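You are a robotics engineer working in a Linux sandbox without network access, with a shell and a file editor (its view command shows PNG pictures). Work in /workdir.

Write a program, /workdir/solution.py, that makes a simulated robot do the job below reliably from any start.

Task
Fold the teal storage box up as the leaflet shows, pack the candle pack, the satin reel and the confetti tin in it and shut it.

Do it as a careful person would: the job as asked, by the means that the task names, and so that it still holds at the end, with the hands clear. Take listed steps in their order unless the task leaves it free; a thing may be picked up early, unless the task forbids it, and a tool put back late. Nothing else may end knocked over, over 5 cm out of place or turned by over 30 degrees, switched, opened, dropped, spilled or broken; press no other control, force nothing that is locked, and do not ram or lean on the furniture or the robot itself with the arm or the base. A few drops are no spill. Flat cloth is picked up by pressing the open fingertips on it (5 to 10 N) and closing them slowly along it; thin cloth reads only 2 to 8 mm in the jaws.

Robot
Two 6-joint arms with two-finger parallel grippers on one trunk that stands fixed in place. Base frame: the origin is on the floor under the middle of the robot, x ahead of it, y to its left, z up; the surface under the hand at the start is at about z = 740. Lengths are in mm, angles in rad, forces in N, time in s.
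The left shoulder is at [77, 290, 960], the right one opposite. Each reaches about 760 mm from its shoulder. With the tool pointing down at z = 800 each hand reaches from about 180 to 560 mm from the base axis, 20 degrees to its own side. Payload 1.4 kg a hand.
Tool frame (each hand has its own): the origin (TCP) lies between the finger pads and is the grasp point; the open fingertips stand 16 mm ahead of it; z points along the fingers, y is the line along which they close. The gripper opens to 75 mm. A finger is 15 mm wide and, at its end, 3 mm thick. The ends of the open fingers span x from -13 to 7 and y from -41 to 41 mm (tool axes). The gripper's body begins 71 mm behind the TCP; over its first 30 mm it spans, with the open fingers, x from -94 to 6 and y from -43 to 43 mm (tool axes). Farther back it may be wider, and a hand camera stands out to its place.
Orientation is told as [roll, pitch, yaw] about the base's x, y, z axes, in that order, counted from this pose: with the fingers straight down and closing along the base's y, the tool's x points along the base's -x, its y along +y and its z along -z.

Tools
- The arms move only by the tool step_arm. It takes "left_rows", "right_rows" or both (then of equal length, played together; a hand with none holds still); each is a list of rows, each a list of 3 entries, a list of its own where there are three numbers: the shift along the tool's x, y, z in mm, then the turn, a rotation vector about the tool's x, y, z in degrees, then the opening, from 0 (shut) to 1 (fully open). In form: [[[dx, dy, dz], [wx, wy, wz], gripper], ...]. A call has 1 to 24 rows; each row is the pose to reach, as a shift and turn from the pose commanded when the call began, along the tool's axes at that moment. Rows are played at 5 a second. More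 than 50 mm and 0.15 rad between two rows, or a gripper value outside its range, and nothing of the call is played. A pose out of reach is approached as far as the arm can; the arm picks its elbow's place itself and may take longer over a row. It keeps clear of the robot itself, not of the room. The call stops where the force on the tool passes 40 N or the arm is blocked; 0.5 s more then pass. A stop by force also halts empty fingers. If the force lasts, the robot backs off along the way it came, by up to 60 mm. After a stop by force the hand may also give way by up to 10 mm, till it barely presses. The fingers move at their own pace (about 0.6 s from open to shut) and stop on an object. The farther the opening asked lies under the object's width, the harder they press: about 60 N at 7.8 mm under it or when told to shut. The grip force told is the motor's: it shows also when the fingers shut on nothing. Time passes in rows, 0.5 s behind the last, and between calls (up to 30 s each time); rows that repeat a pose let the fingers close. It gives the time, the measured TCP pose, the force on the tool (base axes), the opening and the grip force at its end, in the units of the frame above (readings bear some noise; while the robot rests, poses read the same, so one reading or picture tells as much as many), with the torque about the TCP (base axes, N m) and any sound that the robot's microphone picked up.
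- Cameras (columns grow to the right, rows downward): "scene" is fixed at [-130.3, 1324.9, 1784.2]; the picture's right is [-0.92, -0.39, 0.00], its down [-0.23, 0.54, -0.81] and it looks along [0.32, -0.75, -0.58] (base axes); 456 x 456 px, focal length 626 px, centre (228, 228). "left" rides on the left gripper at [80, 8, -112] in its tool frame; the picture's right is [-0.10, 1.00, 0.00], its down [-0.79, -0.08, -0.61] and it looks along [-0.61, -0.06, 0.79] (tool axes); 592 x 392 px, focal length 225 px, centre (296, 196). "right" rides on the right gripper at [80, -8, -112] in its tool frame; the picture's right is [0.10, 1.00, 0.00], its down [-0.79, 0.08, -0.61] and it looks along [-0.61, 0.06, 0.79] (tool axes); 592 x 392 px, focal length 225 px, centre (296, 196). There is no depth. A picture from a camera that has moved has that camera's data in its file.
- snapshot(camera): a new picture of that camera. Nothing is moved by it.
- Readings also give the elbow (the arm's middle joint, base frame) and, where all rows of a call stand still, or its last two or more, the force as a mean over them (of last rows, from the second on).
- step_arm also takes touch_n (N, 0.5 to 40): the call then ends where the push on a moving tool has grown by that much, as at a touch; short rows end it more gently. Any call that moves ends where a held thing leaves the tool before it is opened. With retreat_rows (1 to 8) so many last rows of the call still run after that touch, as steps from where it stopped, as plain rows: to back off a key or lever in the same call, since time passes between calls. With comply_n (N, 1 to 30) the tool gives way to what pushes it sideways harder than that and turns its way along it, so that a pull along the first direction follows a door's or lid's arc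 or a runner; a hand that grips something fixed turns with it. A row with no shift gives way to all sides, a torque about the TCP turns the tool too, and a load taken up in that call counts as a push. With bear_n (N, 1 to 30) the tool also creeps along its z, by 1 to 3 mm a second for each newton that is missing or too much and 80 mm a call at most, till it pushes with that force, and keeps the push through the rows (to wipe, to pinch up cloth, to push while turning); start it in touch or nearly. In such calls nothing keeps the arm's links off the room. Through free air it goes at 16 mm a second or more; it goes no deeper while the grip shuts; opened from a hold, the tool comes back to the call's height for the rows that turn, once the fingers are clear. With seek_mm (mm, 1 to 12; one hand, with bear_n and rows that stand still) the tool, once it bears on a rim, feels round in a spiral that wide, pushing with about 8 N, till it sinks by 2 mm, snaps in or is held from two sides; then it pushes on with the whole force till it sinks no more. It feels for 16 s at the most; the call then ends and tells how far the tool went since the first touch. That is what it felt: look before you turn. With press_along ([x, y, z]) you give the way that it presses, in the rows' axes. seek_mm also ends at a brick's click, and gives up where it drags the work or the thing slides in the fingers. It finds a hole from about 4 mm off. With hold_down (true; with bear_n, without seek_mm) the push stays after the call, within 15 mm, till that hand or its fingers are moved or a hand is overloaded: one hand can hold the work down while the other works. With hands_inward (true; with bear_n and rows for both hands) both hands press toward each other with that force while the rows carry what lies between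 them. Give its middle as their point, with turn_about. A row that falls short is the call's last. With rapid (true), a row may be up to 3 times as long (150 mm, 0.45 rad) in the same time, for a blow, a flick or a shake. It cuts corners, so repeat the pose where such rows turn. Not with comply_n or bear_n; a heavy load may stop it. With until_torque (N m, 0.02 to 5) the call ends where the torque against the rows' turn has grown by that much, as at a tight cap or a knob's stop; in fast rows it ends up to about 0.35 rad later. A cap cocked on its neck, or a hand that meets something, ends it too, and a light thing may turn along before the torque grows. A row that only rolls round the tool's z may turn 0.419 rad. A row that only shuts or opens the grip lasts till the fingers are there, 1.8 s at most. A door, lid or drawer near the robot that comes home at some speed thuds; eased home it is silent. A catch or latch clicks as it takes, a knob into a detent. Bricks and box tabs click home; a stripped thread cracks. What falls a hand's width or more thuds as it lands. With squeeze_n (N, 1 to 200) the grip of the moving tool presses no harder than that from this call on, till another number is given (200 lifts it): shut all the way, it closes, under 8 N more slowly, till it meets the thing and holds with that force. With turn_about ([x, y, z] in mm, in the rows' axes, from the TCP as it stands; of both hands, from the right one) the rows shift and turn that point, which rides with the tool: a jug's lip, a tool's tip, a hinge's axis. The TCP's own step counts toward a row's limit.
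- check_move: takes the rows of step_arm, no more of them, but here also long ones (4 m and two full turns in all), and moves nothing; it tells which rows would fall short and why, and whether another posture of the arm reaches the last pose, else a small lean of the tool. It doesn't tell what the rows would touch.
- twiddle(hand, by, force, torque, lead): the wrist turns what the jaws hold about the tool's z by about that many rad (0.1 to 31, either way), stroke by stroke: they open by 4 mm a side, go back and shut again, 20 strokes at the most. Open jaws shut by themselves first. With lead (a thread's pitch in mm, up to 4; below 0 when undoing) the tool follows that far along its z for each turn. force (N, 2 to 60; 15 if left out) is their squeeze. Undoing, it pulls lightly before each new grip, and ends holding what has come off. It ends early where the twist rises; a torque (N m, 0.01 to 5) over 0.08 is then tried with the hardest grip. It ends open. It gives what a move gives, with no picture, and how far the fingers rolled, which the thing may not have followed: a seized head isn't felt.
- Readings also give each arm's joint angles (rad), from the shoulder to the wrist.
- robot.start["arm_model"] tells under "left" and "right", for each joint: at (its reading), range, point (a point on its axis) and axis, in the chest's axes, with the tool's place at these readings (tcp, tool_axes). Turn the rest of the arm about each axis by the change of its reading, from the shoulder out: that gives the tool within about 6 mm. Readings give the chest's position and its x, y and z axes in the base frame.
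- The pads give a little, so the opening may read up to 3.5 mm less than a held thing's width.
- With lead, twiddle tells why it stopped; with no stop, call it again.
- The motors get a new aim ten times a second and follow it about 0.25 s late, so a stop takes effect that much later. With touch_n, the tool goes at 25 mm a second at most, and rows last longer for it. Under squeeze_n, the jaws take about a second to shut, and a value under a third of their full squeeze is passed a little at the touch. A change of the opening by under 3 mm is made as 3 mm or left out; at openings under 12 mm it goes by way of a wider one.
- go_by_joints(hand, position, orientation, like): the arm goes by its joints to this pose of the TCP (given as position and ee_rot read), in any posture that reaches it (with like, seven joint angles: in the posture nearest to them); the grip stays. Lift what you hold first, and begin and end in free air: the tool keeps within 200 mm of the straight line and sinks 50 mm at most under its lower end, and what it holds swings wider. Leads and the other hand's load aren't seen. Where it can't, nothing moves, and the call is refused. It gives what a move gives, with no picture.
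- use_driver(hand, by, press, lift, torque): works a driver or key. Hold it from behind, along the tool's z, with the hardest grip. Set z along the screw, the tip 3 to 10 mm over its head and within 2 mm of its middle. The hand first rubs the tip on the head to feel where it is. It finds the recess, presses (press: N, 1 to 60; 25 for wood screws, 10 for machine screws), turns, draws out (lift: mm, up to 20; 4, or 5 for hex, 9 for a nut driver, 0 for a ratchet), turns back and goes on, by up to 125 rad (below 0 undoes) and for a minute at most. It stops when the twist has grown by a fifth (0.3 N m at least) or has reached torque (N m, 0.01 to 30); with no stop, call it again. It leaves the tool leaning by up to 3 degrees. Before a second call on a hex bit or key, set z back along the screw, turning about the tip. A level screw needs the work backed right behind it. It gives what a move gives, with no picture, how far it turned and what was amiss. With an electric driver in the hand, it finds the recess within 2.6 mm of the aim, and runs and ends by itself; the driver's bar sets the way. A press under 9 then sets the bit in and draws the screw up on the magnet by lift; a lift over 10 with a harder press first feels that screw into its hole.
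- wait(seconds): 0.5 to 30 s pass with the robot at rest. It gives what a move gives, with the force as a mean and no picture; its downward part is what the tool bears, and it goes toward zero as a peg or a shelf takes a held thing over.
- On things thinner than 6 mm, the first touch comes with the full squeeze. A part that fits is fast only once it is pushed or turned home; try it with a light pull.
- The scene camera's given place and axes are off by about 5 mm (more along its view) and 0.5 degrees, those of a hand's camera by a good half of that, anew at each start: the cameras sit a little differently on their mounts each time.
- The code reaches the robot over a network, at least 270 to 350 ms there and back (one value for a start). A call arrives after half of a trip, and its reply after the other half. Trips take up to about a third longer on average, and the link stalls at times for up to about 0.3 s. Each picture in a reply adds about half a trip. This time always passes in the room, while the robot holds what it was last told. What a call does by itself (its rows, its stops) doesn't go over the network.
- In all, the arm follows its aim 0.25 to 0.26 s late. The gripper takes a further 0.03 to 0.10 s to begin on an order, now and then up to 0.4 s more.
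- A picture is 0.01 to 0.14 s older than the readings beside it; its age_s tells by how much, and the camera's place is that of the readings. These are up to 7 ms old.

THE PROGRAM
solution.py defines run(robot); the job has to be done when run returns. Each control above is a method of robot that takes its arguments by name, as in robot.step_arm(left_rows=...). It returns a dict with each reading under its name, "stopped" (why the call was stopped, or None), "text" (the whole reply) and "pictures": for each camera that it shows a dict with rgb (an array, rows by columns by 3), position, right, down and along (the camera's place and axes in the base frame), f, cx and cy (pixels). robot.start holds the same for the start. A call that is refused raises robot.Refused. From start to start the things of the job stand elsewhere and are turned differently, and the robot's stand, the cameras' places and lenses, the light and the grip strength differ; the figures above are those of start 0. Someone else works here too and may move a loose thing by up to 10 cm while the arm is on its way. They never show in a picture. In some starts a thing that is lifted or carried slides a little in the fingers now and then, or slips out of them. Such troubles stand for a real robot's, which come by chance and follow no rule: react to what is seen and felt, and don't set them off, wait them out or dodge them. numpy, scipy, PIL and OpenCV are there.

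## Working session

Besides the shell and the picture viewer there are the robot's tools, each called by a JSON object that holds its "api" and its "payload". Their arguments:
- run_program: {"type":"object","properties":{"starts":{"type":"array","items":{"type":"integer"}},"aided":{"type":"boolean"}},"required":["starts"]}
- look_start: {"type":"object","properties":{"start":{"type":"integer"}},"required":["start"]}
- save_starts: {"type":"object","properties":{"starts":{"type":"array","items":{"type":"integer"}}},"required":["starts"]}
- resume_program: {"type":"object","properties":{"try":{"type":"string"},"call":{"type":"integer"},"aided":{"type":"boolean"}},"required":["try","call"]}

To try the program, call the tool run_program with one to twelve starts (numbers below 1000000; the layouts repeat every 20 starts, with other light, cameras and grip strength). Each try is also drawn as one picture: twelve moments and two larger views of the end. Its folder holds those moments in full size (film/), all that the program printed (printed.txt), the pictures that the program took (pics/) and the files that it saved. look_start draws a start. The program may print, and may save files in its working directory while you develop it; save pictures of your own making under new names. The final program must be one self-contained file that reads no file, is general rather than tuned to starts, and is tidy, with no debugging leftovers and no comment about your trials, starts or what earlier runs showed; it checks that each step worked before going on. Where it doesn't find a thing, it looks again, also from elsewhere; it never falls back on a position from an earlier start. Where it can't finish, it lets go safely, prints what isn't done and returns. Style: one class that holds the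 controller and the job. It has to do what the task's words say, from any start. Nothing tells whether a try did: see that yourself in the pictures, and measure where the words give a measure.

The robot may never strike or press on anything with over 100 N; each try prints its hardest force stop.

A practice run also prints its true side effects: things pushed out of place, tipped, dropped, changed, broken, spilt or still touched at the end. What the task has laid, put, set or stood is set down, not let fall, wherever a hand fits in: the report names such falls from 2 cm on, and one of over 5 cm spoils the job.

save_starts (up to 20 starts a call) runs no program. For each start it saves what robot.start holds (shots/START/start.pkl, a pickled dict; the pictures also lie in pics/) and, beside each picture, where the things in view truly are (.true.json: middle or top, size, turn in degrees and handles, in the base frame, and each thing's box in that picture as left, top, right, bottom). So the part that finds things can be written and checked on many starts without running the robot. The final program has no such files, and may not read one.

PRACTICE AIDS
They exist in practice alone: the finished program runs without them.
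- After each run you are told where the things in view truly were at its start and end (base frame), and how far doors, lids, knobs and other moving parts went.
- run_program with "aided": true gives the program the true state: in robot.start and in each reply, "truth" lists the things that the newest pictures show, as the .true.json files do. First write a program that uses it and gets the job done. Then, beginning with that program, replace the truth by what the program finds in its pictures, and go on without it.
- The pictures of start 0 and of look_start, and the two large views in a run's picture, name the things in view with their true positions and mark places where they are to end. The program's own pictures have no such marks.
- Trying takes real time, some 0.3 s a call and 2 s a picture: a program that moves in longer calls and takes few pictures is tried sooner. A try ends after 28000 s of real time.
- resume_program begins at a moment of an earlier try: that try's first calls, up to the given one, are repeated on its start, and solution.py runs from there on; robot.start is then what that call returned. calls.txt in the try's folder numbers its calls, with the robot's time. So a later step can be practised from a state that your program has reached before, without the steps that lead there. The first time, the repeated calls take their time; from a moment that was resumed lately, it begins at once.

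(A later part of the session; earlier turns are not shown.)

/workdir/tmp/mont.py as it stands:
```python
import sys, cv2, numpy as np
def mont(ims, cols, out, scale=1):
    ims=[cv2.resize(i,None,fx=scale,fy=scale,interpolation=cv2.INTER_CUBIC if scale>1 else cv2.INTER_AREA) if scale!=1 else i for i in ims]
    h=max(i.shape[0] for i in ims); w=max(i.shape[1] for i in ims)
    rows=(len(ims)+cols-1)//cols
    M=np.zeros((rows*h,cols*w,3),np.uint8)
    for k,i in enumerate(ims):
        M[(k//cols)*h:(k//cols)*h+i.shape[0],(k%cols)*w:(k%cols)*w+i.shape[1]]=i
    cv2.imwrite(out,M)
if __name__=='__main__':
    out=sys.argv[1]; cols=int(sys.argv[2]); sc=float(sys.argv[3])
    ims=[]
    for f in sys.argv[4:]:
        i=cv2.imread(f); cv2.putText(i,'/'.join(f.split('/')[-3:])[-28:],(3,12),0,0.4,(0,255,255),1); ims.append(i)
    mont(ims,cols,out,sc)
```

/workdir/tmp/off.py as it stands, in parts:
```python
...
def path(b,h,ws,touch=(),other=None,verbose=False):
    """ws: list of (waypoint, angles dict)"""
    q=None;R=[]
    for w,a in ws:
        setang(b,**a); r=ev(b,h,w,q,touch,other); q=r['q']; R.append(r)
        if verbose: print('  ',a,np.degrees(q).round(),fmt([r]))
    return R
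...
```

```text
truly, parts that move: teal storage box front wall turns from 90 (shut) to 0 (open) degrees: 0 at the start, 0 to 122.9 on the way, 89.2 at the end; teal storage box right inner wall turns from 90 (shut) to 0 (open) degrees: 0 at the start, 0 to 106.5 on the way, 99.5 at the end; teal storage box right front ear turns from 90 (shut) to 0 (open) degrees: -0 at the start, -0 to 158.8 on the way, 89.5 at the end; teal storage box right wall top turns from 90 (shut) to 0 (open) degrees: 0 at the start, -0.1 to 98.9 on the way, 79.7 at the end; teal storage box right outer wall turns from 90 (shut) to 0 (open) degrees: -0 at the start, -0.3 to 90.5 on the way, 89.6 at the end; teal storage box left front ear turns from 90 (shut) to 0 (open) degrees: -0 at the start, -0.3 to 162.2 on the way, 89.5 at the end; teal storage box left outer wall turns from 90 (shut) to 0 (open) degrees: -0 at the start, -0 to 90.5 on the way, 89.6 at the end; teal storage box back wall turns from 90 (shut) to 0 (open) degrees: -0 at the start, -0.1 to 91.2 on the way, 91.2 at the end
The box is folded, packed and shut.

start 44: the program ran to its end; ended at 656 s after 345 calls; force stops 0; side effects: none; picture: runs/105_start44/film.png
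truly, at the start (base frame, mm): teal storage box middle [423.0, 131.0, 741.0], turned -117.0 degrees; candle pack middle [539.0, -184.0, 753.0], turned -81.0 degrees; teal storage box inside top [427.0, 129.0, 743.0], turned -117.0 degrees; satin reel middle [445.0, -193.0, 754.0], turned -94.0 degrees; confetti tin middle [365.0, -201.0, 754.0], turned -74.0 degrees; teal storage box right front ear middle [294.0, 68.0, 741.0], turned to -0.0 degrees (shut 90.0, open 0.0); teal storage box front wall middle [346.0, 170.0, 741.0], turned to 0.0 degrees (shut 90.0, open 0.0); parts tray middle [460.0, -192.0, 745.0], turned -84.0 degrees; teal storage box right outer wall middle [366.0, 20.0, 741.0], turned to -0.0 degrees (shut 90.0, open 0.0); teal storage box right wall top middle [351.0, -10.0, 741.0], turned to 0.0 degrees (shut 90.0, open 0.0); teal storage box right inner wall middle [335.0, -39.0, 741.0], turned to 0.0 degrees (shut 90.0, open 0.0); teal storage box right back ear middle [447.0, -11.0, 741.0], turned to 0.0 degrees (shut 90.0, open 0.0); teal storage box back wall middle [501.0, 90.0, 741.0], turned to -0.0 degrees (shut 90.0, open 0.0); teal storage box left front ear middle [400.0, 272.0, 741.0], turned to -0.0 degrees (shut 90.0, open 0.0); teal storage box left outer wall middle [480.0, 241.0, 741.0], turned to -0.0 degrees (shut 90.0, open 0.0); teal storage box right lid wing middle [529.0, -42.0, 741.0], turned to 0.0 degrees (shut 90.0, open 0.0)
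truly, at the end (base frame, mm): parts tray middle [460.0, -192.0, 745.0], turned -84.0 degrees; teal storage box left wall top middle [400.0, 139.0, 803.0], turned to 79.8 degrees (shut 90.0, open 0.0); teal storage box left outer wall middle [400.0, 142.0, 772.0], turned to 89.6 degrees (shut 90.0, open 0.0); teal storage box left inner wall middle [401.0, 135.0, 774.0], turned to 99.4 degrees (shut 90.0, open 0.0); teal storage box right wall top middle [405.0, -41.0, 803.0], turned to 80.1 degrees (shut 90.0, open 0.0); teal storage box right outer wall middle [405.0, -45.0, 772.0], turned to 89.6 degrees (shut 90.0, open 0.0); teal storage box right inner wall middle [405.0, -37.0, 774.0], turned to 99.2 degrees (shut 90.0, open 0.0); teal storage box lid middle [403.0, 49.0, 800.0], turned to 91.2 degrees (shut 90.0, open 0.0); teal storage box front wall middle [346.0, 47.0, 772.0], turned to 89.2 degrees (shut 90.0, open 0.0); dusting rag middle [779.0, -235.0, 752.0], its own corners [[701.0, -207.0, 745.0], [701.0, -272.0, 741.0], [839.0, -344.0, 741.0], [894.0, -219.0, 742.0]], 32% lying open; window rag middle [747.0, 475.0, 755.0], its own corners [[767.0, 506.0, 742.0], [808.0, 405.0, 775.0], [713.0, 375.0, 774.0], [669.0, 549.0, 744.0]], 37% lying open
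truly, parts that move: teal storage box right front ear turns from 90 (shut) to 0 (open) degrees: -0 at the start, -0 to 157.9 on the way, 89.5 at the end; teal storage box front wall turns from 90 (shut) to 0 (open) degrees: 0 at the start, 0 to 123.9 on the way, 89.2 at the end; teal storage box right outer wall turns from 90 (shut) to 0 (open) degrees: -0 at the start, -0.7 to 90.5 on the way, 89.6 at the end; teal storage box right wall top turns from 90 (shut) to 0 (open) degrees: 0 at the start, -0.1 to 98.8 on the way, 80.1 at the end; teal storage box right inner wall turns from 90 (shut) to 0 (open) degrees: 0 at the start, 0 to 110.3 on the way, 99.2 at the end; teal storage box right back ear turns from 90 (shut) to 0 (open) degrees: 0 at the start, -7.3 to 154.1 on the way, 89.5 at the end; teal storage box back wall turns from 90 (shut) to 0 (open) degrees: -0 at the start, -0 to 91.3 on the way, 91.2 at the end; teal storage box left front ear turns from 90 (shut) to 0 (open) degrees: -0 at the start, -0.2 to 161.6 on the way, 89.5 at the end
The box is folded, packed and shut.

start 45: the program ran to its end; ended at 628 s after 344 calls; force stops 0; side effects: none; picture: runs/105_start45/film.png
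truly, at the start (base frame, mm): teal storage box middle [395.0, 164.0, 741.0], turned -108.0 degrees; candle pack middle [534.0, -164.0, 753.0], turned -86.0 degrees; teal storage box inside top [399.0, 162.0, 743.0], turned -108.0 degrees; satin reel middle [439.0, -167.0, 754.0], turned -99.0 degrees; confetti tin middle [360.0, -169.0, 754.0], turned -79.0 degrees; teal storage box front wall middle [313.0, 191.0, 741.0], turned to 0.0 degrees (shut 90.0, open 0.0); teal storage box right front ear middle [278.0, 82.0, 741.0], turned to -0.0 degrees (shut 90.0, open 0.0); teal storage box right outer wall middle [356.0, 46.0, 741.0], turned to -0.0 degrees (shut 90.0, open 0.0); teal storage box back wall middle [478.0, 136.0, 741.0], turned to -0.0 degrees (shut 90.0, open 0.0); teal storage box left front ear middle [350.0, 300.0, 741.0], turned to -0.0 degrees (shut 90.0, open 0.0); teal storage box left outer wall middle [434.0, 281.0, 741.0], turned to -0.0 degrees (shut 90.0, open 0.0); teal storage box right wall top middle [346.0, 14.0, 741.0], turned to 0.0 degrees (shut 90.0, open 0.0); teal storage box right back ear middle [440.0, 28.0, 741.0], turned to 0.0 degrees (shut 90.0, open 0.0); teal storage box left wall top middle [445.0, 313.0, 741.0], turned to 0.0 degrees (shut 90.0, open 0.0); teal storage box left back ear middle [513.0, 246.0, 741.0], turned to 0.0 degrees (shut 90.0, open 0.0); teal storage box right inner wall middle [335.0, -18.0, 741.0], turned to 0.0 degrees (shut 90.0, open 0.0)
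truly, at the end (base frame, mm): parts tray middle [454.0, -166.0, 745.0], turned -89.0 degrees; teal storage box left wall top middle [391.0, 139.0, 803.0], turned to 80.0 degrees (shut 90.0, open 0.0); teal storage box left outer wall middle [391.0, 142.0, 772.0], turned to 89.6 degrees (shut 90.0, open 0.0); teal storage box left inner wall middle [391.0, 135.0, 774.0], turned to 99.2 degrees (shut 90.0, open 0.0); teal storage box right wall top middle [397.0, -42.0, 803.0], turned to 80.2 degrees (shut 90.0, open 0.0); teal storage box right outer wall middle [397.0, -45.0, 772.0], turned to 89.6 degrees (shut 90.0, open 0.0); teal storage box right inner wall middle [397.0, -38.0, 774.0], turned to 99.0 degrees (shut 90.0, open 0.0); teal storage box lid middle [395.0, 49.0, 800.0], turned to 91.2 degrees (shut 90.0, open 0.0); teal storage box front wall middle [337.0, 47.0, 772.0], turned to 89.2 degrees (shut 90.0, open 0.0); dusting rag middle [779.0, -235.0, 752.0], its own corners [[701.0, -207.0, 745.0], [701.0, -272.0, 741.0], [839.0, -344.0, 741.0], [894.0, -219.0, 742.0]], 32% lying open
truly, parts that move: teal storage box front wall turns from 90 (shut) to 0 (open) degrees: 0 at the start, 0 to 121 on the way, 89.2 at the end; teal storage box right front ear turns from 90 (shut) to 0 (open) degrees: -0 at the start, -0 to 157.4 on the way, 89.5 at the end; teal storage box right outer wall turns from 90 (shut) to 0 (open) degrees: -0 at the start, -0.7 to 90.5 on the way, 89.6 at the end; teal storage box back wall turns from 90 (shut) to 0 (open) degrees: -0 at the start, -0.1 to 91.3 on the way, 91.2 at the end; teal storage box left front ear turns from 90 (shut) to 0 (open) degrees: -0 at the start, -0.5 to 157.1 on the way, 89.5 at the end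; teal storage box left outer wall turns from 90 (shut) to 0 (open) degrees: -0 at the start, -0 to 90.5 on the way, 89.6 at the end; teal storage box right wall top turns from 90 (shut) to 0 (open) degrees: 0 at the start, -0.1 to 98.8 on the way, 80.2 at the end; teal storage box right back ear turns from 90 (shut) to 0 (open) degrees: 0 at the start, -5.2 to 156 on the way, 89.5 at the end
The box is folded, packed and shut.

start 46: the program ran to its end; ended at 609 s after 341 calls; force stops 0; side effects: none; picture: runs/105_start46/film.png
truly, at the start (base frame, mm): teal storage box middle [392.0, 119.0, 741.0], turned -91.0 degrees; candle pack middle [538.0, -184.0, 753.0], turned -86.0 degrees; teal storage box inside top [396.0, 119.0, 743.0], turned -91.0 degrees; satin reel middle [443.0, -185.0, 754.0], turned -99.0 degrees; confetti tin middle [363.0, -186.0, 754.0], turned -79.0 degrees; parts tray middle [458.0, -185.0, 745.0], turned -89.0 degrees; teal storage box front wall middle [305.0, 120.0, 741.0], turned to 0.0 degrees (shut 90.0, open 0.0); teal storage box right front ear middle [304.0, 6.0, 741.0], turned to -0.0 degrees (shut 90.0, open 0.0); teal storage box right inner wall middle [389.0, -72.0, 741.0], turned to 0.0 degrees (shut 90.0, open 0.0); teal storage box right wall top middle [389.0, -39.0, 741.0], turned to 0.0 degrees (shut 90.0, open 0.0); teal storage box right outer wall middle [390.0, -5.0, 741.0], turned to -0.0 degrees (shut 90.0, open 0.0); teal storage box left front ear middle [308.0, 235.0, 741.0], turned to -0.0 degrees (shut 90.0, open 0.0); teal storage box right back ear middle [475.0, 3.0, 741.0], turned to 0.0 degrees (shut 90.0, open 0.0); teal storage box left outer wall middle [394.0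, 243.0, 741.0], turned to -0.0 degrees (shut 90.0, open 0.0); teal storage box back wall middle [479.0, 118.0, 741.0], turned to -0.0 degrees (shut 90.0, open 0.0); teal storage box left wall top middle [394.0, 277.0, 741.0], turned to 0.0 degrees (shut 90.0, open 0.0)
truly, at the end (base frame, mm): teal storage box middle [392.0, 46.0, 741.0], turned -90.0 degrees; parts tray middle [458.0, -185.0, 745.0], turned -89.0 degrees; teal storage box left wall top middle [392.0, 136.0, 803.0], turned to 80.2 degrees (shut 90.0, open 0.0); teal storage box left outer wall middle [392.0, 139.0, 772.0], turned to 89.6 degrees (shut 90.0, open 0.0); teal storage box left inner wall middle [392.0, 132.0, 774.0], turned to 99.0 degrees (shut 90.0, open 0.0); teal storage box right wall top middle [392.0, -45.0, 803.0], turned to 79.9 degrees (shut 90.0, open 0.0); teal storage box right outer wall middle [392.0, -48.0, 772.0], turned to 89.6 degrees (shut 90.0, open 0.0); teal storage box right inner wall middle [392.0, -41.0, 774.0], turned to 99.3 degrees (shut 90.0, open 0.0); teal storage box lid middle [392.0, 46.0, 800.0], turned to 91.2 degrees (shut 90.0, open 0.0); teal storage box front wall middle [335.0, 46.0, 772.0], turned to 89.2 degrees (shut 90.0, open 0.0); dusting rag middle [779.0, -235.0, 752.0], its own corners [[701.0, -207.0, 745.0], [701.0, -272.0, 741.0], [839.0, -344.0, 741.0], [894.0, -219.0, 742.0]], 32% lying open
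truly, parts that move: teal storage box front wall turns from 90 (shut) to 0 (open) degrees: 0 at the start, 0 to 122.4 on the way, 89.2 at the end; teal storage box right front ear turns from 90 (shut) to 0 (open) degrees: -0 at the start, -0 to 156.7 on the way, 89.5 at the end; teal storage box right inner wall turns from 90 (shut) to 0 (open) degrees: 0 at the start, -0.1 to 111.6 on the way, 99.3 at the end; teal storage box right wall top turns from 90 (shut) to 0 (open) degrees: 0 at the start, -0.1 to 98.5 on the way, 79.9 at the end; teal storage box right outer wall turns from 90 (shut) to 0 (open) degrees: -0 at the start, -0.5 to 90.5 on the way, 89.6 at the end; teal storage box left front ear turns from 90 (shut) to 0 (open) degrees: -0 at the start, -0.4 to 163.9 on the way, 89.5 at the end; teal storage box right back ear turns from 90 (shut) to 0 (open) degrees: 0 at the start, -5.7 to 155.2 on the way, 89.5 at the end; teal storage box left outer wall turns from 90 (shut) to 0 (open) degrees: -0 at the start, -0 to 90.5 on the way, 89.6 at the end
The box is folded, packed and shut.

start 47: the program ran to its end; ended at 611 s after 334 calls; force stops 0; side effects: none; picture: runs/105_start47/film.png
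truly, at the start (base frame, mm): teal storage box middle [406.0, 146.0, 741.0], turned -119.0 degrees; candle pack middle [536.0, -181.0, 753.0], turned -71.0 degrees; teal storage box inside top [410.0, 144.0, 743.0], turned -119.0 degrees; satin reel middle [445.0, -207.0, 754.0], turned -84.0 degrees; confetti tin middle [368.0, -230.0, 754.0], turned -64.0 degrees; teal storage box front wall middle [330.0, 188.0, 741.0], turned to 0.0 degrees (shut 90.0, open 0.0); parts tray middle [459.0, -203.0, 745.0], turned -74.0 degrees; teal storage box right front ear middle [276.0, 86.0, 741.0], turned to -0.0 degrees (shut 90.0, open 0.0); teal storage box right outer wall middle [347.0, 37.0, 741.0], turned to -0.0 degrees (shut 90.0, open 0.0); teal storage box left front ear middle [386.0, 288.0, 741.0], turned to -0.0 degrees (shut 90.0, open 0.0); teal storage box back wall middle [483.0, 105.0, 741.0], turned to -0.0 degrees (shut 90.0, open 0.0); teal storage box left outer wall middle [466.0, 255.0, 741.0], turned to -0.0 degrees (shut 90.0, open 0.0); teal storage box right inner wall middle [315.0, -22.0, 741.0], turned to 0.0 degrees (shut 90.0, open 0.0); teal storage box right wall top middle [331.0, 8.0, 741.0], turned to 0.0 degrees (shut 90.0, open 0.0); teal storage box right back ear middle [427.0, 4.0, 741.0], turned to 0.0 degrees (shut 90.0, open 0.0); teal storage box left wall top middle [482.0, 285.0, 741.0], turned to 0.0 degrees (shut 90.0, open 0.0)
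truly, at the end (base frame, mm): parts tray middle [459.0, -203.0, 745.0], turned -74.0 degrees; teal storage box left wall top middle [394.0, 134.0, 803.0], turned to 79.6 degrees (shut 90.0, open 0.0); teal storage box left outer wall middle [394.0, 138.0, 772.0], turned to 89.6 degrees (shut 90.0, open 0.0); teal storage box left inner wall middle [394.0, 131.0, 774.0], turned to 99.6 degrees (shut 90.0, open 0.0); teal storage box right wall top middle [397.0, -46.0, 803.0], turned to 79.7 degrees (shut 90.0, open 0.0); teal storage box right outer wall middle [397.0, -49.0, 772.0], turned to 89.6 degrees (shut 90.0, open 0.0); teal storage box right inner wall middle [396.0, -42.0, 774.0], turned to 99.5 degrees (shut 90.0, open 0.0); teal storage box lid middle [395.0, 44.0, 800.0], turned to 91.2 degrees (shut 90.0, open 0.0); teal storage box front wall middle [338.0, 43.0, 772.0], turned to 89.2 degrees (shut 90.0, open 0.0); dusting rag middle [779.0, -235.0, 752.0], its own corners [[701.0, -207.0, 745.0], [701.0, -272.0, 741.0], [839.0, -344.0, 741.0], [894.0, -219.0, 742.0]], 32% lying open; window rag middle [747.0, 475.0, 755.0], its own corners [[767.0, 506.0, 742.0], [808.0, 405.0, 775.0], [713.0, 375.0, 774.0], [669.0, 549.0, 744.0]], 37% lying open
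truly, parts that move: teal storage box front wall turns from 90 (shut) to 0 (open) degrees: 0 at the start, 0 to 121.7 on the way, 89.2 at the end; teal storage box right front ear turns from 90 (shut) to 0 (open) degrees: -0 at the start, -0 to 161 on the way, 89.5 at the end; teal storage box right outer wall turns from 90 (shut) to 0 (open) degrees: -0 at the start, -0.5 to 90.4 on the way, 89.6 at the end; teal storage box left front ear turns from 90 (shut) to 0 (open) degrees: -0 at the start, -0.3 to 162.7 on the way, 89.5 at the end; teal storage box back wall turns from 90 (shut) to 0 (open) degrees: -0 at the start, -0 to 91.3 on the way, 91.2 at the end; teal storage box left outer wall turns from 90 (shut) to 0 (open) degrees: -0 at the start, -0 to 90.6 on the way, 89.6 at the end; teal storage box right inner wall turns from 90 (shut) to 0 (open) degrees: 0 at the start, -0.1 to 111.1 on the way, 99.5 at the end; teal storage box right wall top turns from 90 (shut) to 0 (open) degrees: 0 at the start, -0.1 to 98.7 on the way, 79.7 at the end
The box is folded, packed and shut.
```

```bash
cd /workdir && ls runs/105_start38 runs/105_start38/film && ls runs/105_start38/pics | grep png | tail -50 | tr '\n' ' '; cat pic.py; for s in 38 39 40 41 42 43 44 45 46 47; do echo $s $(ls runs/105_start$s/pics/*.png | wc -l) $(grep -c -i -E "thud|left the tool" runs/105_start$s/calls.txt); done; tail -3 runs/105_start38/calls.txt | cut -c1-300
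```

```text
runs/105_start38:
calls.txt
film
film.png
pics
printed.txt
solution.py

runs/105_start38/film:
00_0s.png
01_27s.png
02_53s.png
03_88s.png
04_116s.png
05_147s.png
06_188s.png
07_239s.png
08_302s.png
09_397s.png
10_492s.png
11_597s.png
209_right.png 220_left.png 221_right.png 228_left.png 229_right.png 231_right.png 233_right.png 235_right.png 241_left.png 245_left.png 246_right.png 253_right.png 257_right.png 259_right.png 261_right.png 266_left.png 269_left.png 270_right.png 278_right.png 281_right.png 283_right.png 289_right.png 294_left.png 297_left.png 298_right.png 306_right.png 309_left.png 310_right.png 316_left.png 317_right.png 319_left.png 320_right.png 324_left.png 325_right.png 330_left.png 331_right.png 335_left.png 336_right.png 338_left.png 339_right.png 344_left.png 345_right.png 348_left.png 349_right.png 356_left.png 357_right.png 359_left.png 360_right.png 366_left.png 367_right.png #!/usr/bin/env python3
"""pic.py cols scale run:num ..."""
import sys,glob,cv2
sys.path.insert(0,'/workdir/tmp')
from mont import mont
ims=[]
for a in sys.argv[3:]:
    r,c=a.split(':')
    i=cv2.imread(glob.glob(f'/workdir/runs/{r}*/pics/{int(c):03d}_*.png')[0])
    i=cv2.rotate((255*(i/255.)**0.7).astype('u1'),cv2.ROTATE_180).copy()
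    cv2.putText(i,a,(5,20),0,0.6,(0,255,255),1); ims.append(i)
mont(ims,int(sys.argv[1]),'/workdir/tmp/a.png',float(sys.argv[2]))
38 113 0
39 114 0
40 117 0
41 118 0
42 133 0
43 118 0
44 118 0
45 117 0
46 119 0
47 117 0
320 595.8 s step_arm
321 596.2 s snapshot
322 596.8 s snapshot
```

View /workdir/runs/105_start42/film.png

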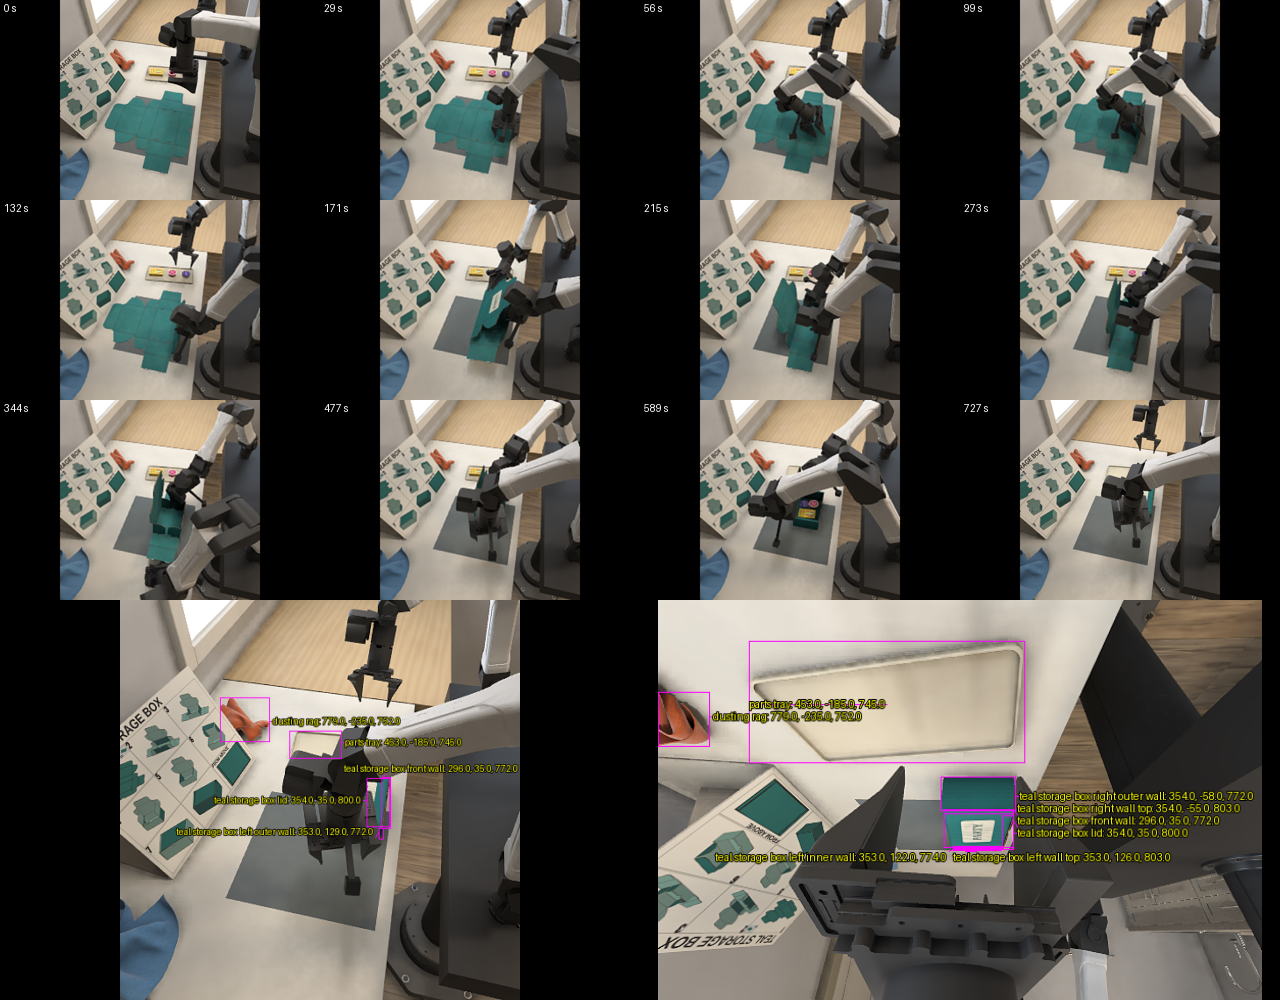

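```bash
cd /workdir && cat > tmp/fin.py <<'E'
import sys,glob,cv2,numpy as np
sys.path.insert(0,'/workdir/tmp')
from mont import mont
run=sys.argv[1]
A,B=[],[]
for d in sorted(glob.glob(f'/workdir/runs/{run}_*')):
    p=sorted(glob.glob(d+'/pics/*.png'))
    # last lone right picture = the in-box check after the last good
    k=max(i for i in range(1,len(p)) if 'right' in p[i] and 'right' in p[i-1])
    def im(f):
        i=cv2.imread(f); i=cv2.rotate((255*(i/255.)**0.7).astype('u1'),cv2.ROTATE_180).copy()
        return i
    a=im(p[k])[60:392,100:492].copy(); cv2.putText(a,d.split('start')[1],(5,25),0,0.8,(0,255,255),2); A.append(a)
    b=np.vstack([cv2.resize(im(f)[110:260,196:396],None,fx=1.6,fy=1.6,interpolation=cv2.INTER_CUBIC) for f in p[-2:]]); cv2.putText(b,d.split('start')[1],(5,25),0,0.8,(0,0,255),2); B.append(b)
mont(A,5,'/workdir/tmp/a.png',0.75); mont(B,5,'/workdir/tmp/b.png',0.9)
E
python3 tmp/fin.py 105
```

```text
(no output)
```

View /workdir/tmp/a.png

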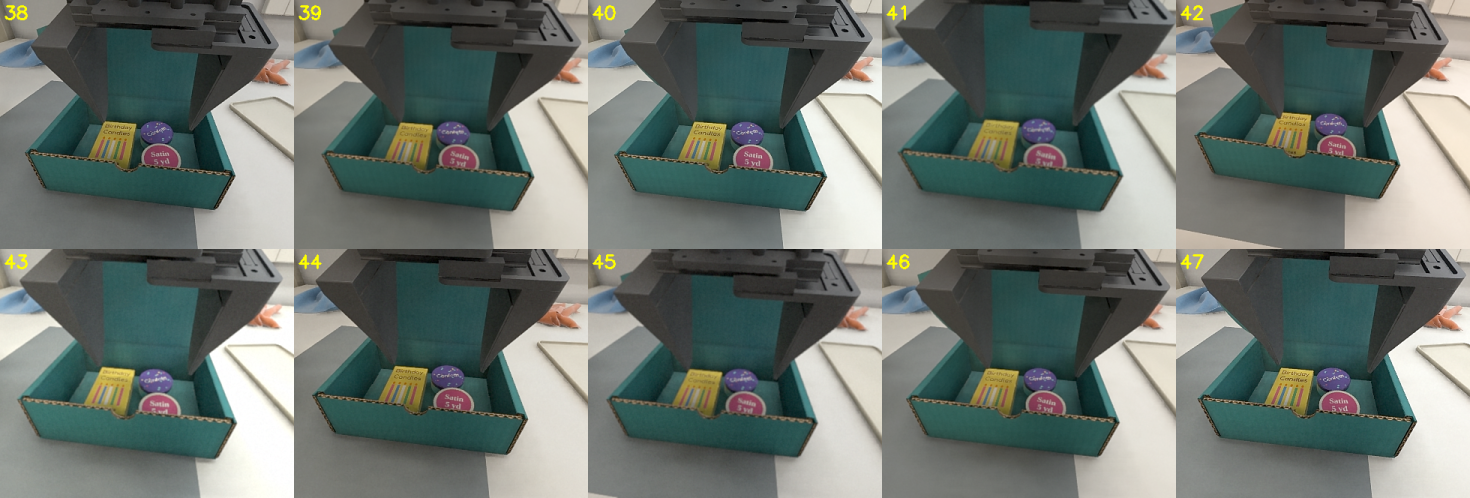

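View /workdir/tmp/b.png

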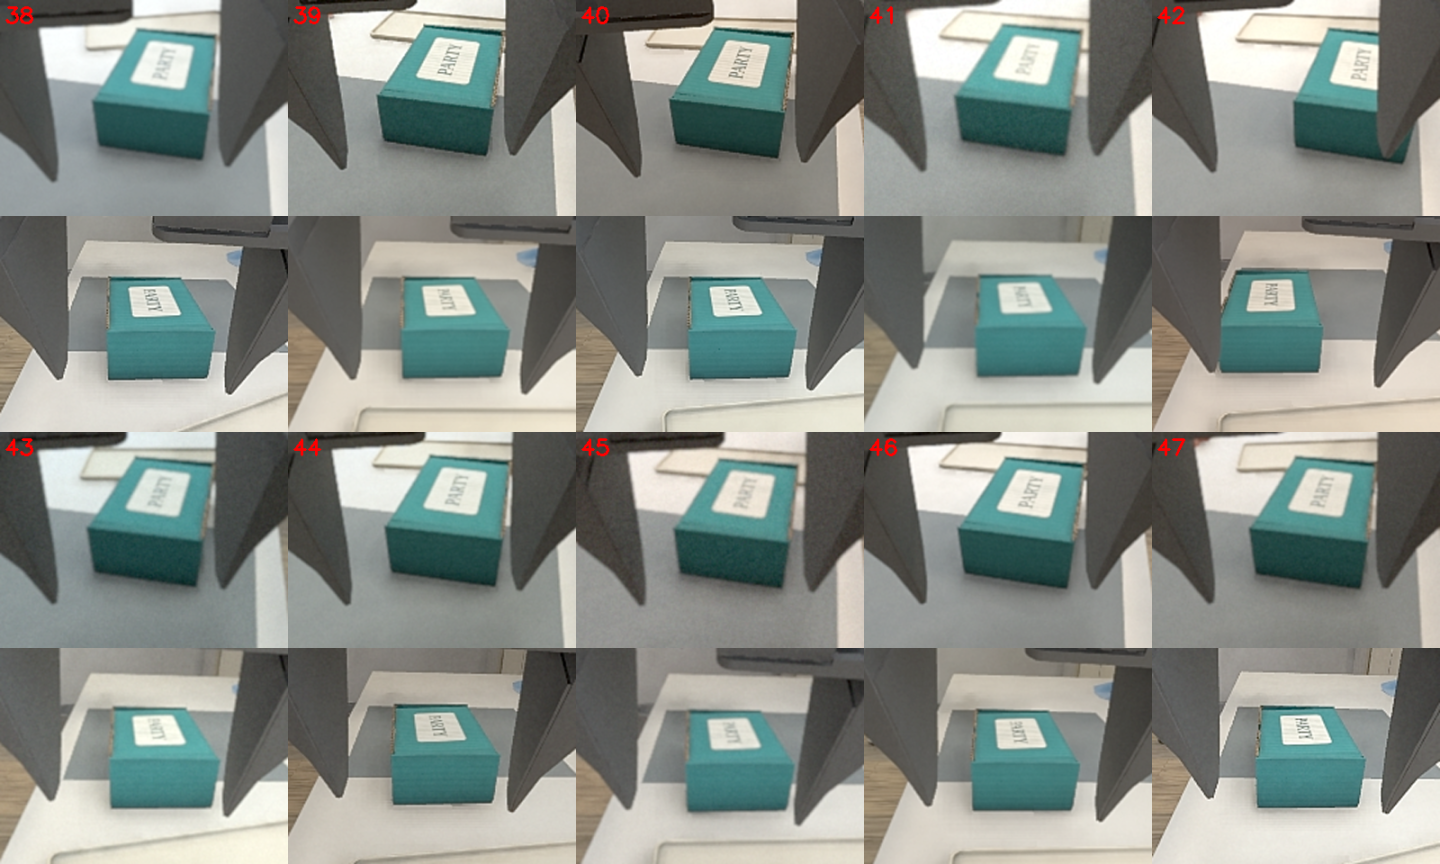

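{"api": "run_program", "payload": {"starts": [48,49,50,51,52,53,54,55,56,57]}}

```text
start 48: the program ran to its end; ended at 604 s after 336 calls; force stops 0; side effects: none; picture: runs/106_start48/film.png
truly, at the start (base frame, mm): teal storage box middle [431.0, 136.0, 741.0], turned -61.0 degrees; candle pack middle [523.0, -178.0, 753.0], turned -77.0 degrees; teal storage box inside top [434.0, 138.0, 743.0], turned -61.0 degrees; satin reel middle [430.0, -194.0, 754.0], turned -90.0 degrees; confetti tin middle [351.0, -208.0, 754.0], turned -70.0 degrees; parts tray middle [444.0, -192.0, 745.0], turned -80.0 degrees; teal storage box front wall middle [355.0, 94.0, 741.0], turned to 0.0 degrees (shut 90.0, open 0.0); teal storage box left front ear middle [300.0, 195.0, 741.0], turned to -0.0 degrees (shut 90.0, open 0.0); teal storage box left outer wall middle [370.0, 245.0, 741.0], turned to -0.0 degrees (shut 90.0, open 0.0); teal storage box right front ear middle [412.0, -6.0, 741.0], turned to -0.0 degrees (shut 90.0, open 0.0); teal storage box left wall top middle [354.0, 274.0, 741.0], turned to 0.0 degrees (shut 90.0, open 0.0); teal storage box left inner wall middle [338.0, 303.0, 741.0], turned to 0.0 degrees (shut 90.0, open 0.0); teal storage box right outer wall middle [491.0, 28.0, 741.0], turned to -0.0 degrees (shut 90.0, open 0.0); teal storage box right inner wall middle [524.0, -31.0, 741.0], turned to 0.0 degrees (shut 90.0, open 0.0); teal storage box back wall middle [507.0, 179.0, 741.0], turned to -0.0 degrees (shut 90.0, open 0.0); teal storage box right wall top middle [507.0, -2.0, 741.0], turned to 0.0 degrees (shut 90.0, open 0.0)
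truly, at the end (base frame, mm): parts tray middle [444.0, -192.0, 745.0], turned -80.0 degrees; teal storage box left wall top middle [387.0, 135.0, 803.0], turned to 80.2 degrees (shut 90.0, open 0.0); teal storage box left outer wall middle [387.0, 138.0, 772.0], turned to 89.6 degrees (shut 90.0, open 0.0); teal storage box left inner wall middle [387.0, 131.0, 774.0], turned to 99.0 degrees (shut 90.0, open 0.0); teal storage box right wall top middle [388.0, -46.0, 803.0], turned to 79.9 degrees (shut 90.0, open 0.0); teal storage box right outer wall middle [388.0, -49.0, 772.0], turned to 89.6 degrees (shut 90.0, open 0.0); teal storage box right inner wall middle [388.0, -42.0, 774.0], turned to 99.3 degrees (shut 90.0, open 0.0); teal storage box lid middle [388.0, 44.0, 800.0], turned to 91.2 degrees (shut 90.0, open 0.0); teal storage box front wall middle [330.0, 44.0, 772.0], turned to 89.2 degrees (shut 90.0, open 0.0); dusting rag middle [779.0, -235.0, 752.0], its own corners [[701.0, -207.0, 745.0], [701.0, -272.0, 741.0], [839.0, -344.0, 741.0], [894.0, -219.0, 742.0]], 32% lying open
truly, parts that move: teal storage box front wall turns from 90 (shut) to 0 (open) degrees: 0 at the start, 0 to 123.6 on the way, 89.2 at the end; teal storage box left front ear turns from 90 (shut) to 0 (open) degrees: -0 at the start, -0.4 to 161.6 on the way, 89.5 at the end; teal storage box left outer wall turns from 90 (shut) to 0 (open) degrees: -0 at the start, -0 to 90.5 on the way, 89.6 at the end; teal storage box right front ear turns from 90 (shut) to 0 (open) degrees: -0 at the start, -0 to 159.3 on the way, 89.5 at the end; teal storage box left wall top turns from 90 (shut) to 0 (open) degrees: 0 at the start, -0.1 to 98.5 on the way, 80.2 at the end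; teal storage box left inner wall turns from 90 (shut) to 0 (open) degrees: 0 at the start, 0 to 108.9 on the way, 99 at the end; teal storage box right outer wall turns from 90 (shut) to 0 (open) degrees: -0 at the start, -0.5 to 90.5 on the way, 89.6 at the end; teal storage box right inner wall turns from 90 (shut) to 0 (open) degrees: 0 at the start, -0.1 to 108.3 on the way, 99.3 at the end
The box is folded, packed and shut.

start 49: the program ran to its end; ended at 607 s after 340 calls; force stops 0; side effects: none; picture: runs/106_start49/film.png
truly, at the start (base frame, mm): teal storage box middle [374.0, 166.0, 741.0], turned -98.0 degrees; candle pack middle [523.0, -197.0, 753.0], turned -84.0 degrees; teal storage box inside top [378.0, 166.0, 743.0], turned -98.0 degrees; satin reel middle [428.0, -203.0, 754.0], turned -97.0 degrees; confetti tin middle [348.0, -208.0, 754.0], turned -77.0 degrees; teal storage box right front ear middle [274.0, 64.0, 741.0], turned to -0.0 degrees (shut 90.0, open 0.0); teal storage box front wall middle [288.0, 178.0, 741.0], turned to 0.0 degrees (shut 90.0, open 0.0); parts tray middle [443.0, -202.0, 745.0], turned -87.0 degrees; teal storage box right inner wall middle [349.0, -23.0, 741.0], turned to 0.0 degrees (shut 90.0, open 0.0); teal storage box right outer wall middle [358.0, 43.0, 741.0], turned to -0.0 degrees (shut 90.0, open 0.0); teal storage box right wall top middle [353.0, 10.0, 741.0], turned to 0.0 degrees (shut 90.0, open 0.0); teal storage box right back ear middle [444.0, 41.0, 741.0], turned to 0.0 degrees (shut 90.0, open 0.0); teal storage box left front ear middle [304.0, 291.0, 741.0], turned to -0.0 degrees (shut 90.0, open 0.0); teal storage box back wall middle [460.0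, 155.0, 741.0], turned to -0.0 degrees (shut 90.0, open 0.0); teal storage box left outer wall middle [390.0, 289.0, 741.0], turned to -0.0 degrees (shut 90.0, open 0.0); teal storage box left wall top middle [394.0, 323.0, 741.0], turned to 0.0 degrees (shut 90.0, open 0.0)
truly, at the end (base frame, mm): parts tray middle [443.0, -202.0, 745.0], turned -87.0 degrees; teal storage box left wall top middle [403.0, 142.0, 803.0], turned to 80.3 degrees (shut 90.0, open 0.0); teal storage box left outer wall middle [403.0, 146.0, 772.0], turned to 89.6 degrees (shut 90.0, open 0.0); teal storage box left inner wall middle [404.0, 138.0, 774.0], turned to 98.9 degrees (shut 90.0, open 0.0); teal storage box right wall top middle [408.0, -38.0, 803.0], turned to 79.8 degrees (shut 90.0, open 0.0); teal storage box right outer wall middle [408.0, -41.0, 772.0], turned to 89.6 degrees (shut 90.0, open 0.0); teal storage box right inner wall middle [408.0, -34.0, 774.0], turned to 99.5 degrees (shut 90.0, open 0.0); teal storage box lid middle [406.0, 52.0, 800.0], turned to 91.2 degrees (shut 90.0, open 0.0); teal storage box front wall middle [349.0, 51.0, 772.0], turned to 89.2 degrees (shut 90.0, open 0.0); dusting rag middle [779.0, -235.0, 752.0], its own corners [[701.0, -207.0, 745.0], [701.0, -272.0, 741.0], [839.0, -344.0, 741.0], [894.0, -219.0, 742.0]], 32% lying open; window rag middle [747.0, 475.0, 755.0], its own corners [[767.0, 506.0, 742.0], [808.0, 405.0, 775.0], [713.0, 375.0, 774.0], [669.0, 549.0, 744.0]], 37% lying open
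truly, parts that move: teal storage box right front ear turns from 90 (shut) to 0 (open) degrees: -0 at the start, -0 to 157.9 on the way, 89.5 at the end; teal storage box front wall turns from 90 (shut) to 0 (open) degrees: 0 at the start, 0 to 124 on the way, 89.2 at the end; teal storage box right inner wall turns from 90 (shut) to 0 (open) degrees: 0 at the start, 0 to 109.1 on the way, 99.5 at the end; teal storage box right outer wall turns from 90 (shut) to 0 (open) degrees: -0 at the start, -0.7 to 90.5 on the way, 89.6 at the end; teal storage box right wall top turns from 90 (shut) to 0 (open) degrees: 0 at the start, -0.1 to 98.9 on the way, 79.8 at the end; teal storage box right back ear turns from 90 (shut) to 0 (open) degrees: 0 at the start, -7.3 to 154.1 on the way, 89.5 at the end; teal storage box left front ear turns from 90 (shut) to 0 (open) degrees: -0 at the start, -0.3 to 161.8 on the way, 89.5 at the end; teal storage box back wall turns from 90 (shut) to 0 (open) degrees: -0 at the start, -0.1 to 91.6 on the way, 91.2 at the end
The box is folded, packed and shut.

start 50: the program ran to its end; ended at 628 s after 339 calls; force stops 0; side effects: none; picture: runs/106_start50/film.png
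truly, at the start (base frame, mm): teal storage box middle [382.0, 129.0, 741.0], turned -105.0 degrees; candle pack middle [518.0, -199.0, 753.0], turned -95.0 degrees; teal storage box inside top [385.0, 128.0, 743.0], turned -105.0 degrees; satin reel middle [424.0, -186.0, 754.0], turned -108.0 degrees; confetti tin middle [345.0, -175.0, 754.0], turned -88.0 degrees; teal storage box front wall middle [298.0, 152.0, 741.0], turned to 0.0 degrees (shut 90.0, open 0.0); teal storage box right front ear middle [269.0, 40.0, 741.0], turned to -0.0 degrees (shut 90.0, open 0.0); teal storage box right outer wall middle [350.0, 9.0, 741.0], turned to -0.0 degrees (shut 90.0, open 0.0); teal storage box right wall top middle [341.0, -23.0, 741.0], turned to 0.0 degrees (shut 90.0, open 0.0); teal storage box left front ear middle [328.0, 262.0, 741.0], turned to -0.0 degrees (shut 90.0, open 0.0); teal storage box back wall middle [466.0, 107.0, 741.0], turned to -0.0 degrees (shut 90.0, open 0.0); teal storage box left outer wall middle [413.0, 249.0, 741.0], turned to -0.0 degrees (shut 90.0, open 0.0); teal storage box right back ear middle [435.0, -4.0, 741.0], turned to 0.0 degrees (shut 90.0, open 0.0); teal storage box right inner wall middle [333.0, -55.0, 741.0], turned to 0.0 degrees (shut 90.0, open 0.0); teal storage box left wall top middle [422.0, 282.0, 741.0], turned to 0.0 degrees (shut 90.0, open 0.0); teal storage box left back ear middle [494.0, 218.0, 741.0], turned to 0.0 degrees (shut 90.0, open 0.0)
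truly, at the end (base frame, mm): teal storage box middle [403.0, 46.0, 741.0], turned -90.0 degrees; parts tray middle [439.0, -188.0, 745.0], turned -98.0 degrees; teal storage box left wall top middle [404.0, 136.0, 803.0], turned to 79.1 degrees (shut 90.0, open 0.0); teal storage box left outer wall middle [404.0, 139.0, 772.0], turned to 89.6 degrees (shut 90.0, open 0.0); teal storage box left inner wall middle [404.0, 132.0, 774.0], turned to 100.1 degrees (shut 90.0, open 0.0); teal storage box right wall top middle [403.0, -44.0, 803.0], turned to 80.1 degrees (shut 90.0, open 0.0); teal storage box right outer wall middle [403.0, -48.0, 772.0], turned to 89.6 degrees (shut 90.0, open 0.0); teal storage box right inner wall middle [403.0, -41.0, 774.0], turned to 99.1 degrees (shut 90.0, open 0.0); teal storage box lid middle [403.0, 46.0, 800.0], turned to 91.2 degrees (shut 90.0, open 0.0); teal storage box front wall middle [346.0, 46.0, 772.0], turned to 89.2 degrees (shut 90.0, open 0.0); dusting rag middle [779.0, -235.0, 752.0], its own corners [[701.0, -207.0, 745.0], [701.0, -272.0, 741.0], [839.0, -344.0, 741.0], [894.0, -219.0, 742.0]], 32% lying open; window rag middle [747.0, 475.0, 755.0], its own corners [[767.0, 506.0, 742.0], [808.0, 405.0, 775.0], [713.0, 375.0, 774.0], [669.0, 549.0, 744.0]], 37% lying open; box leaflet middle [792.0, 142.0, 873.0], turned -84.0 degrees
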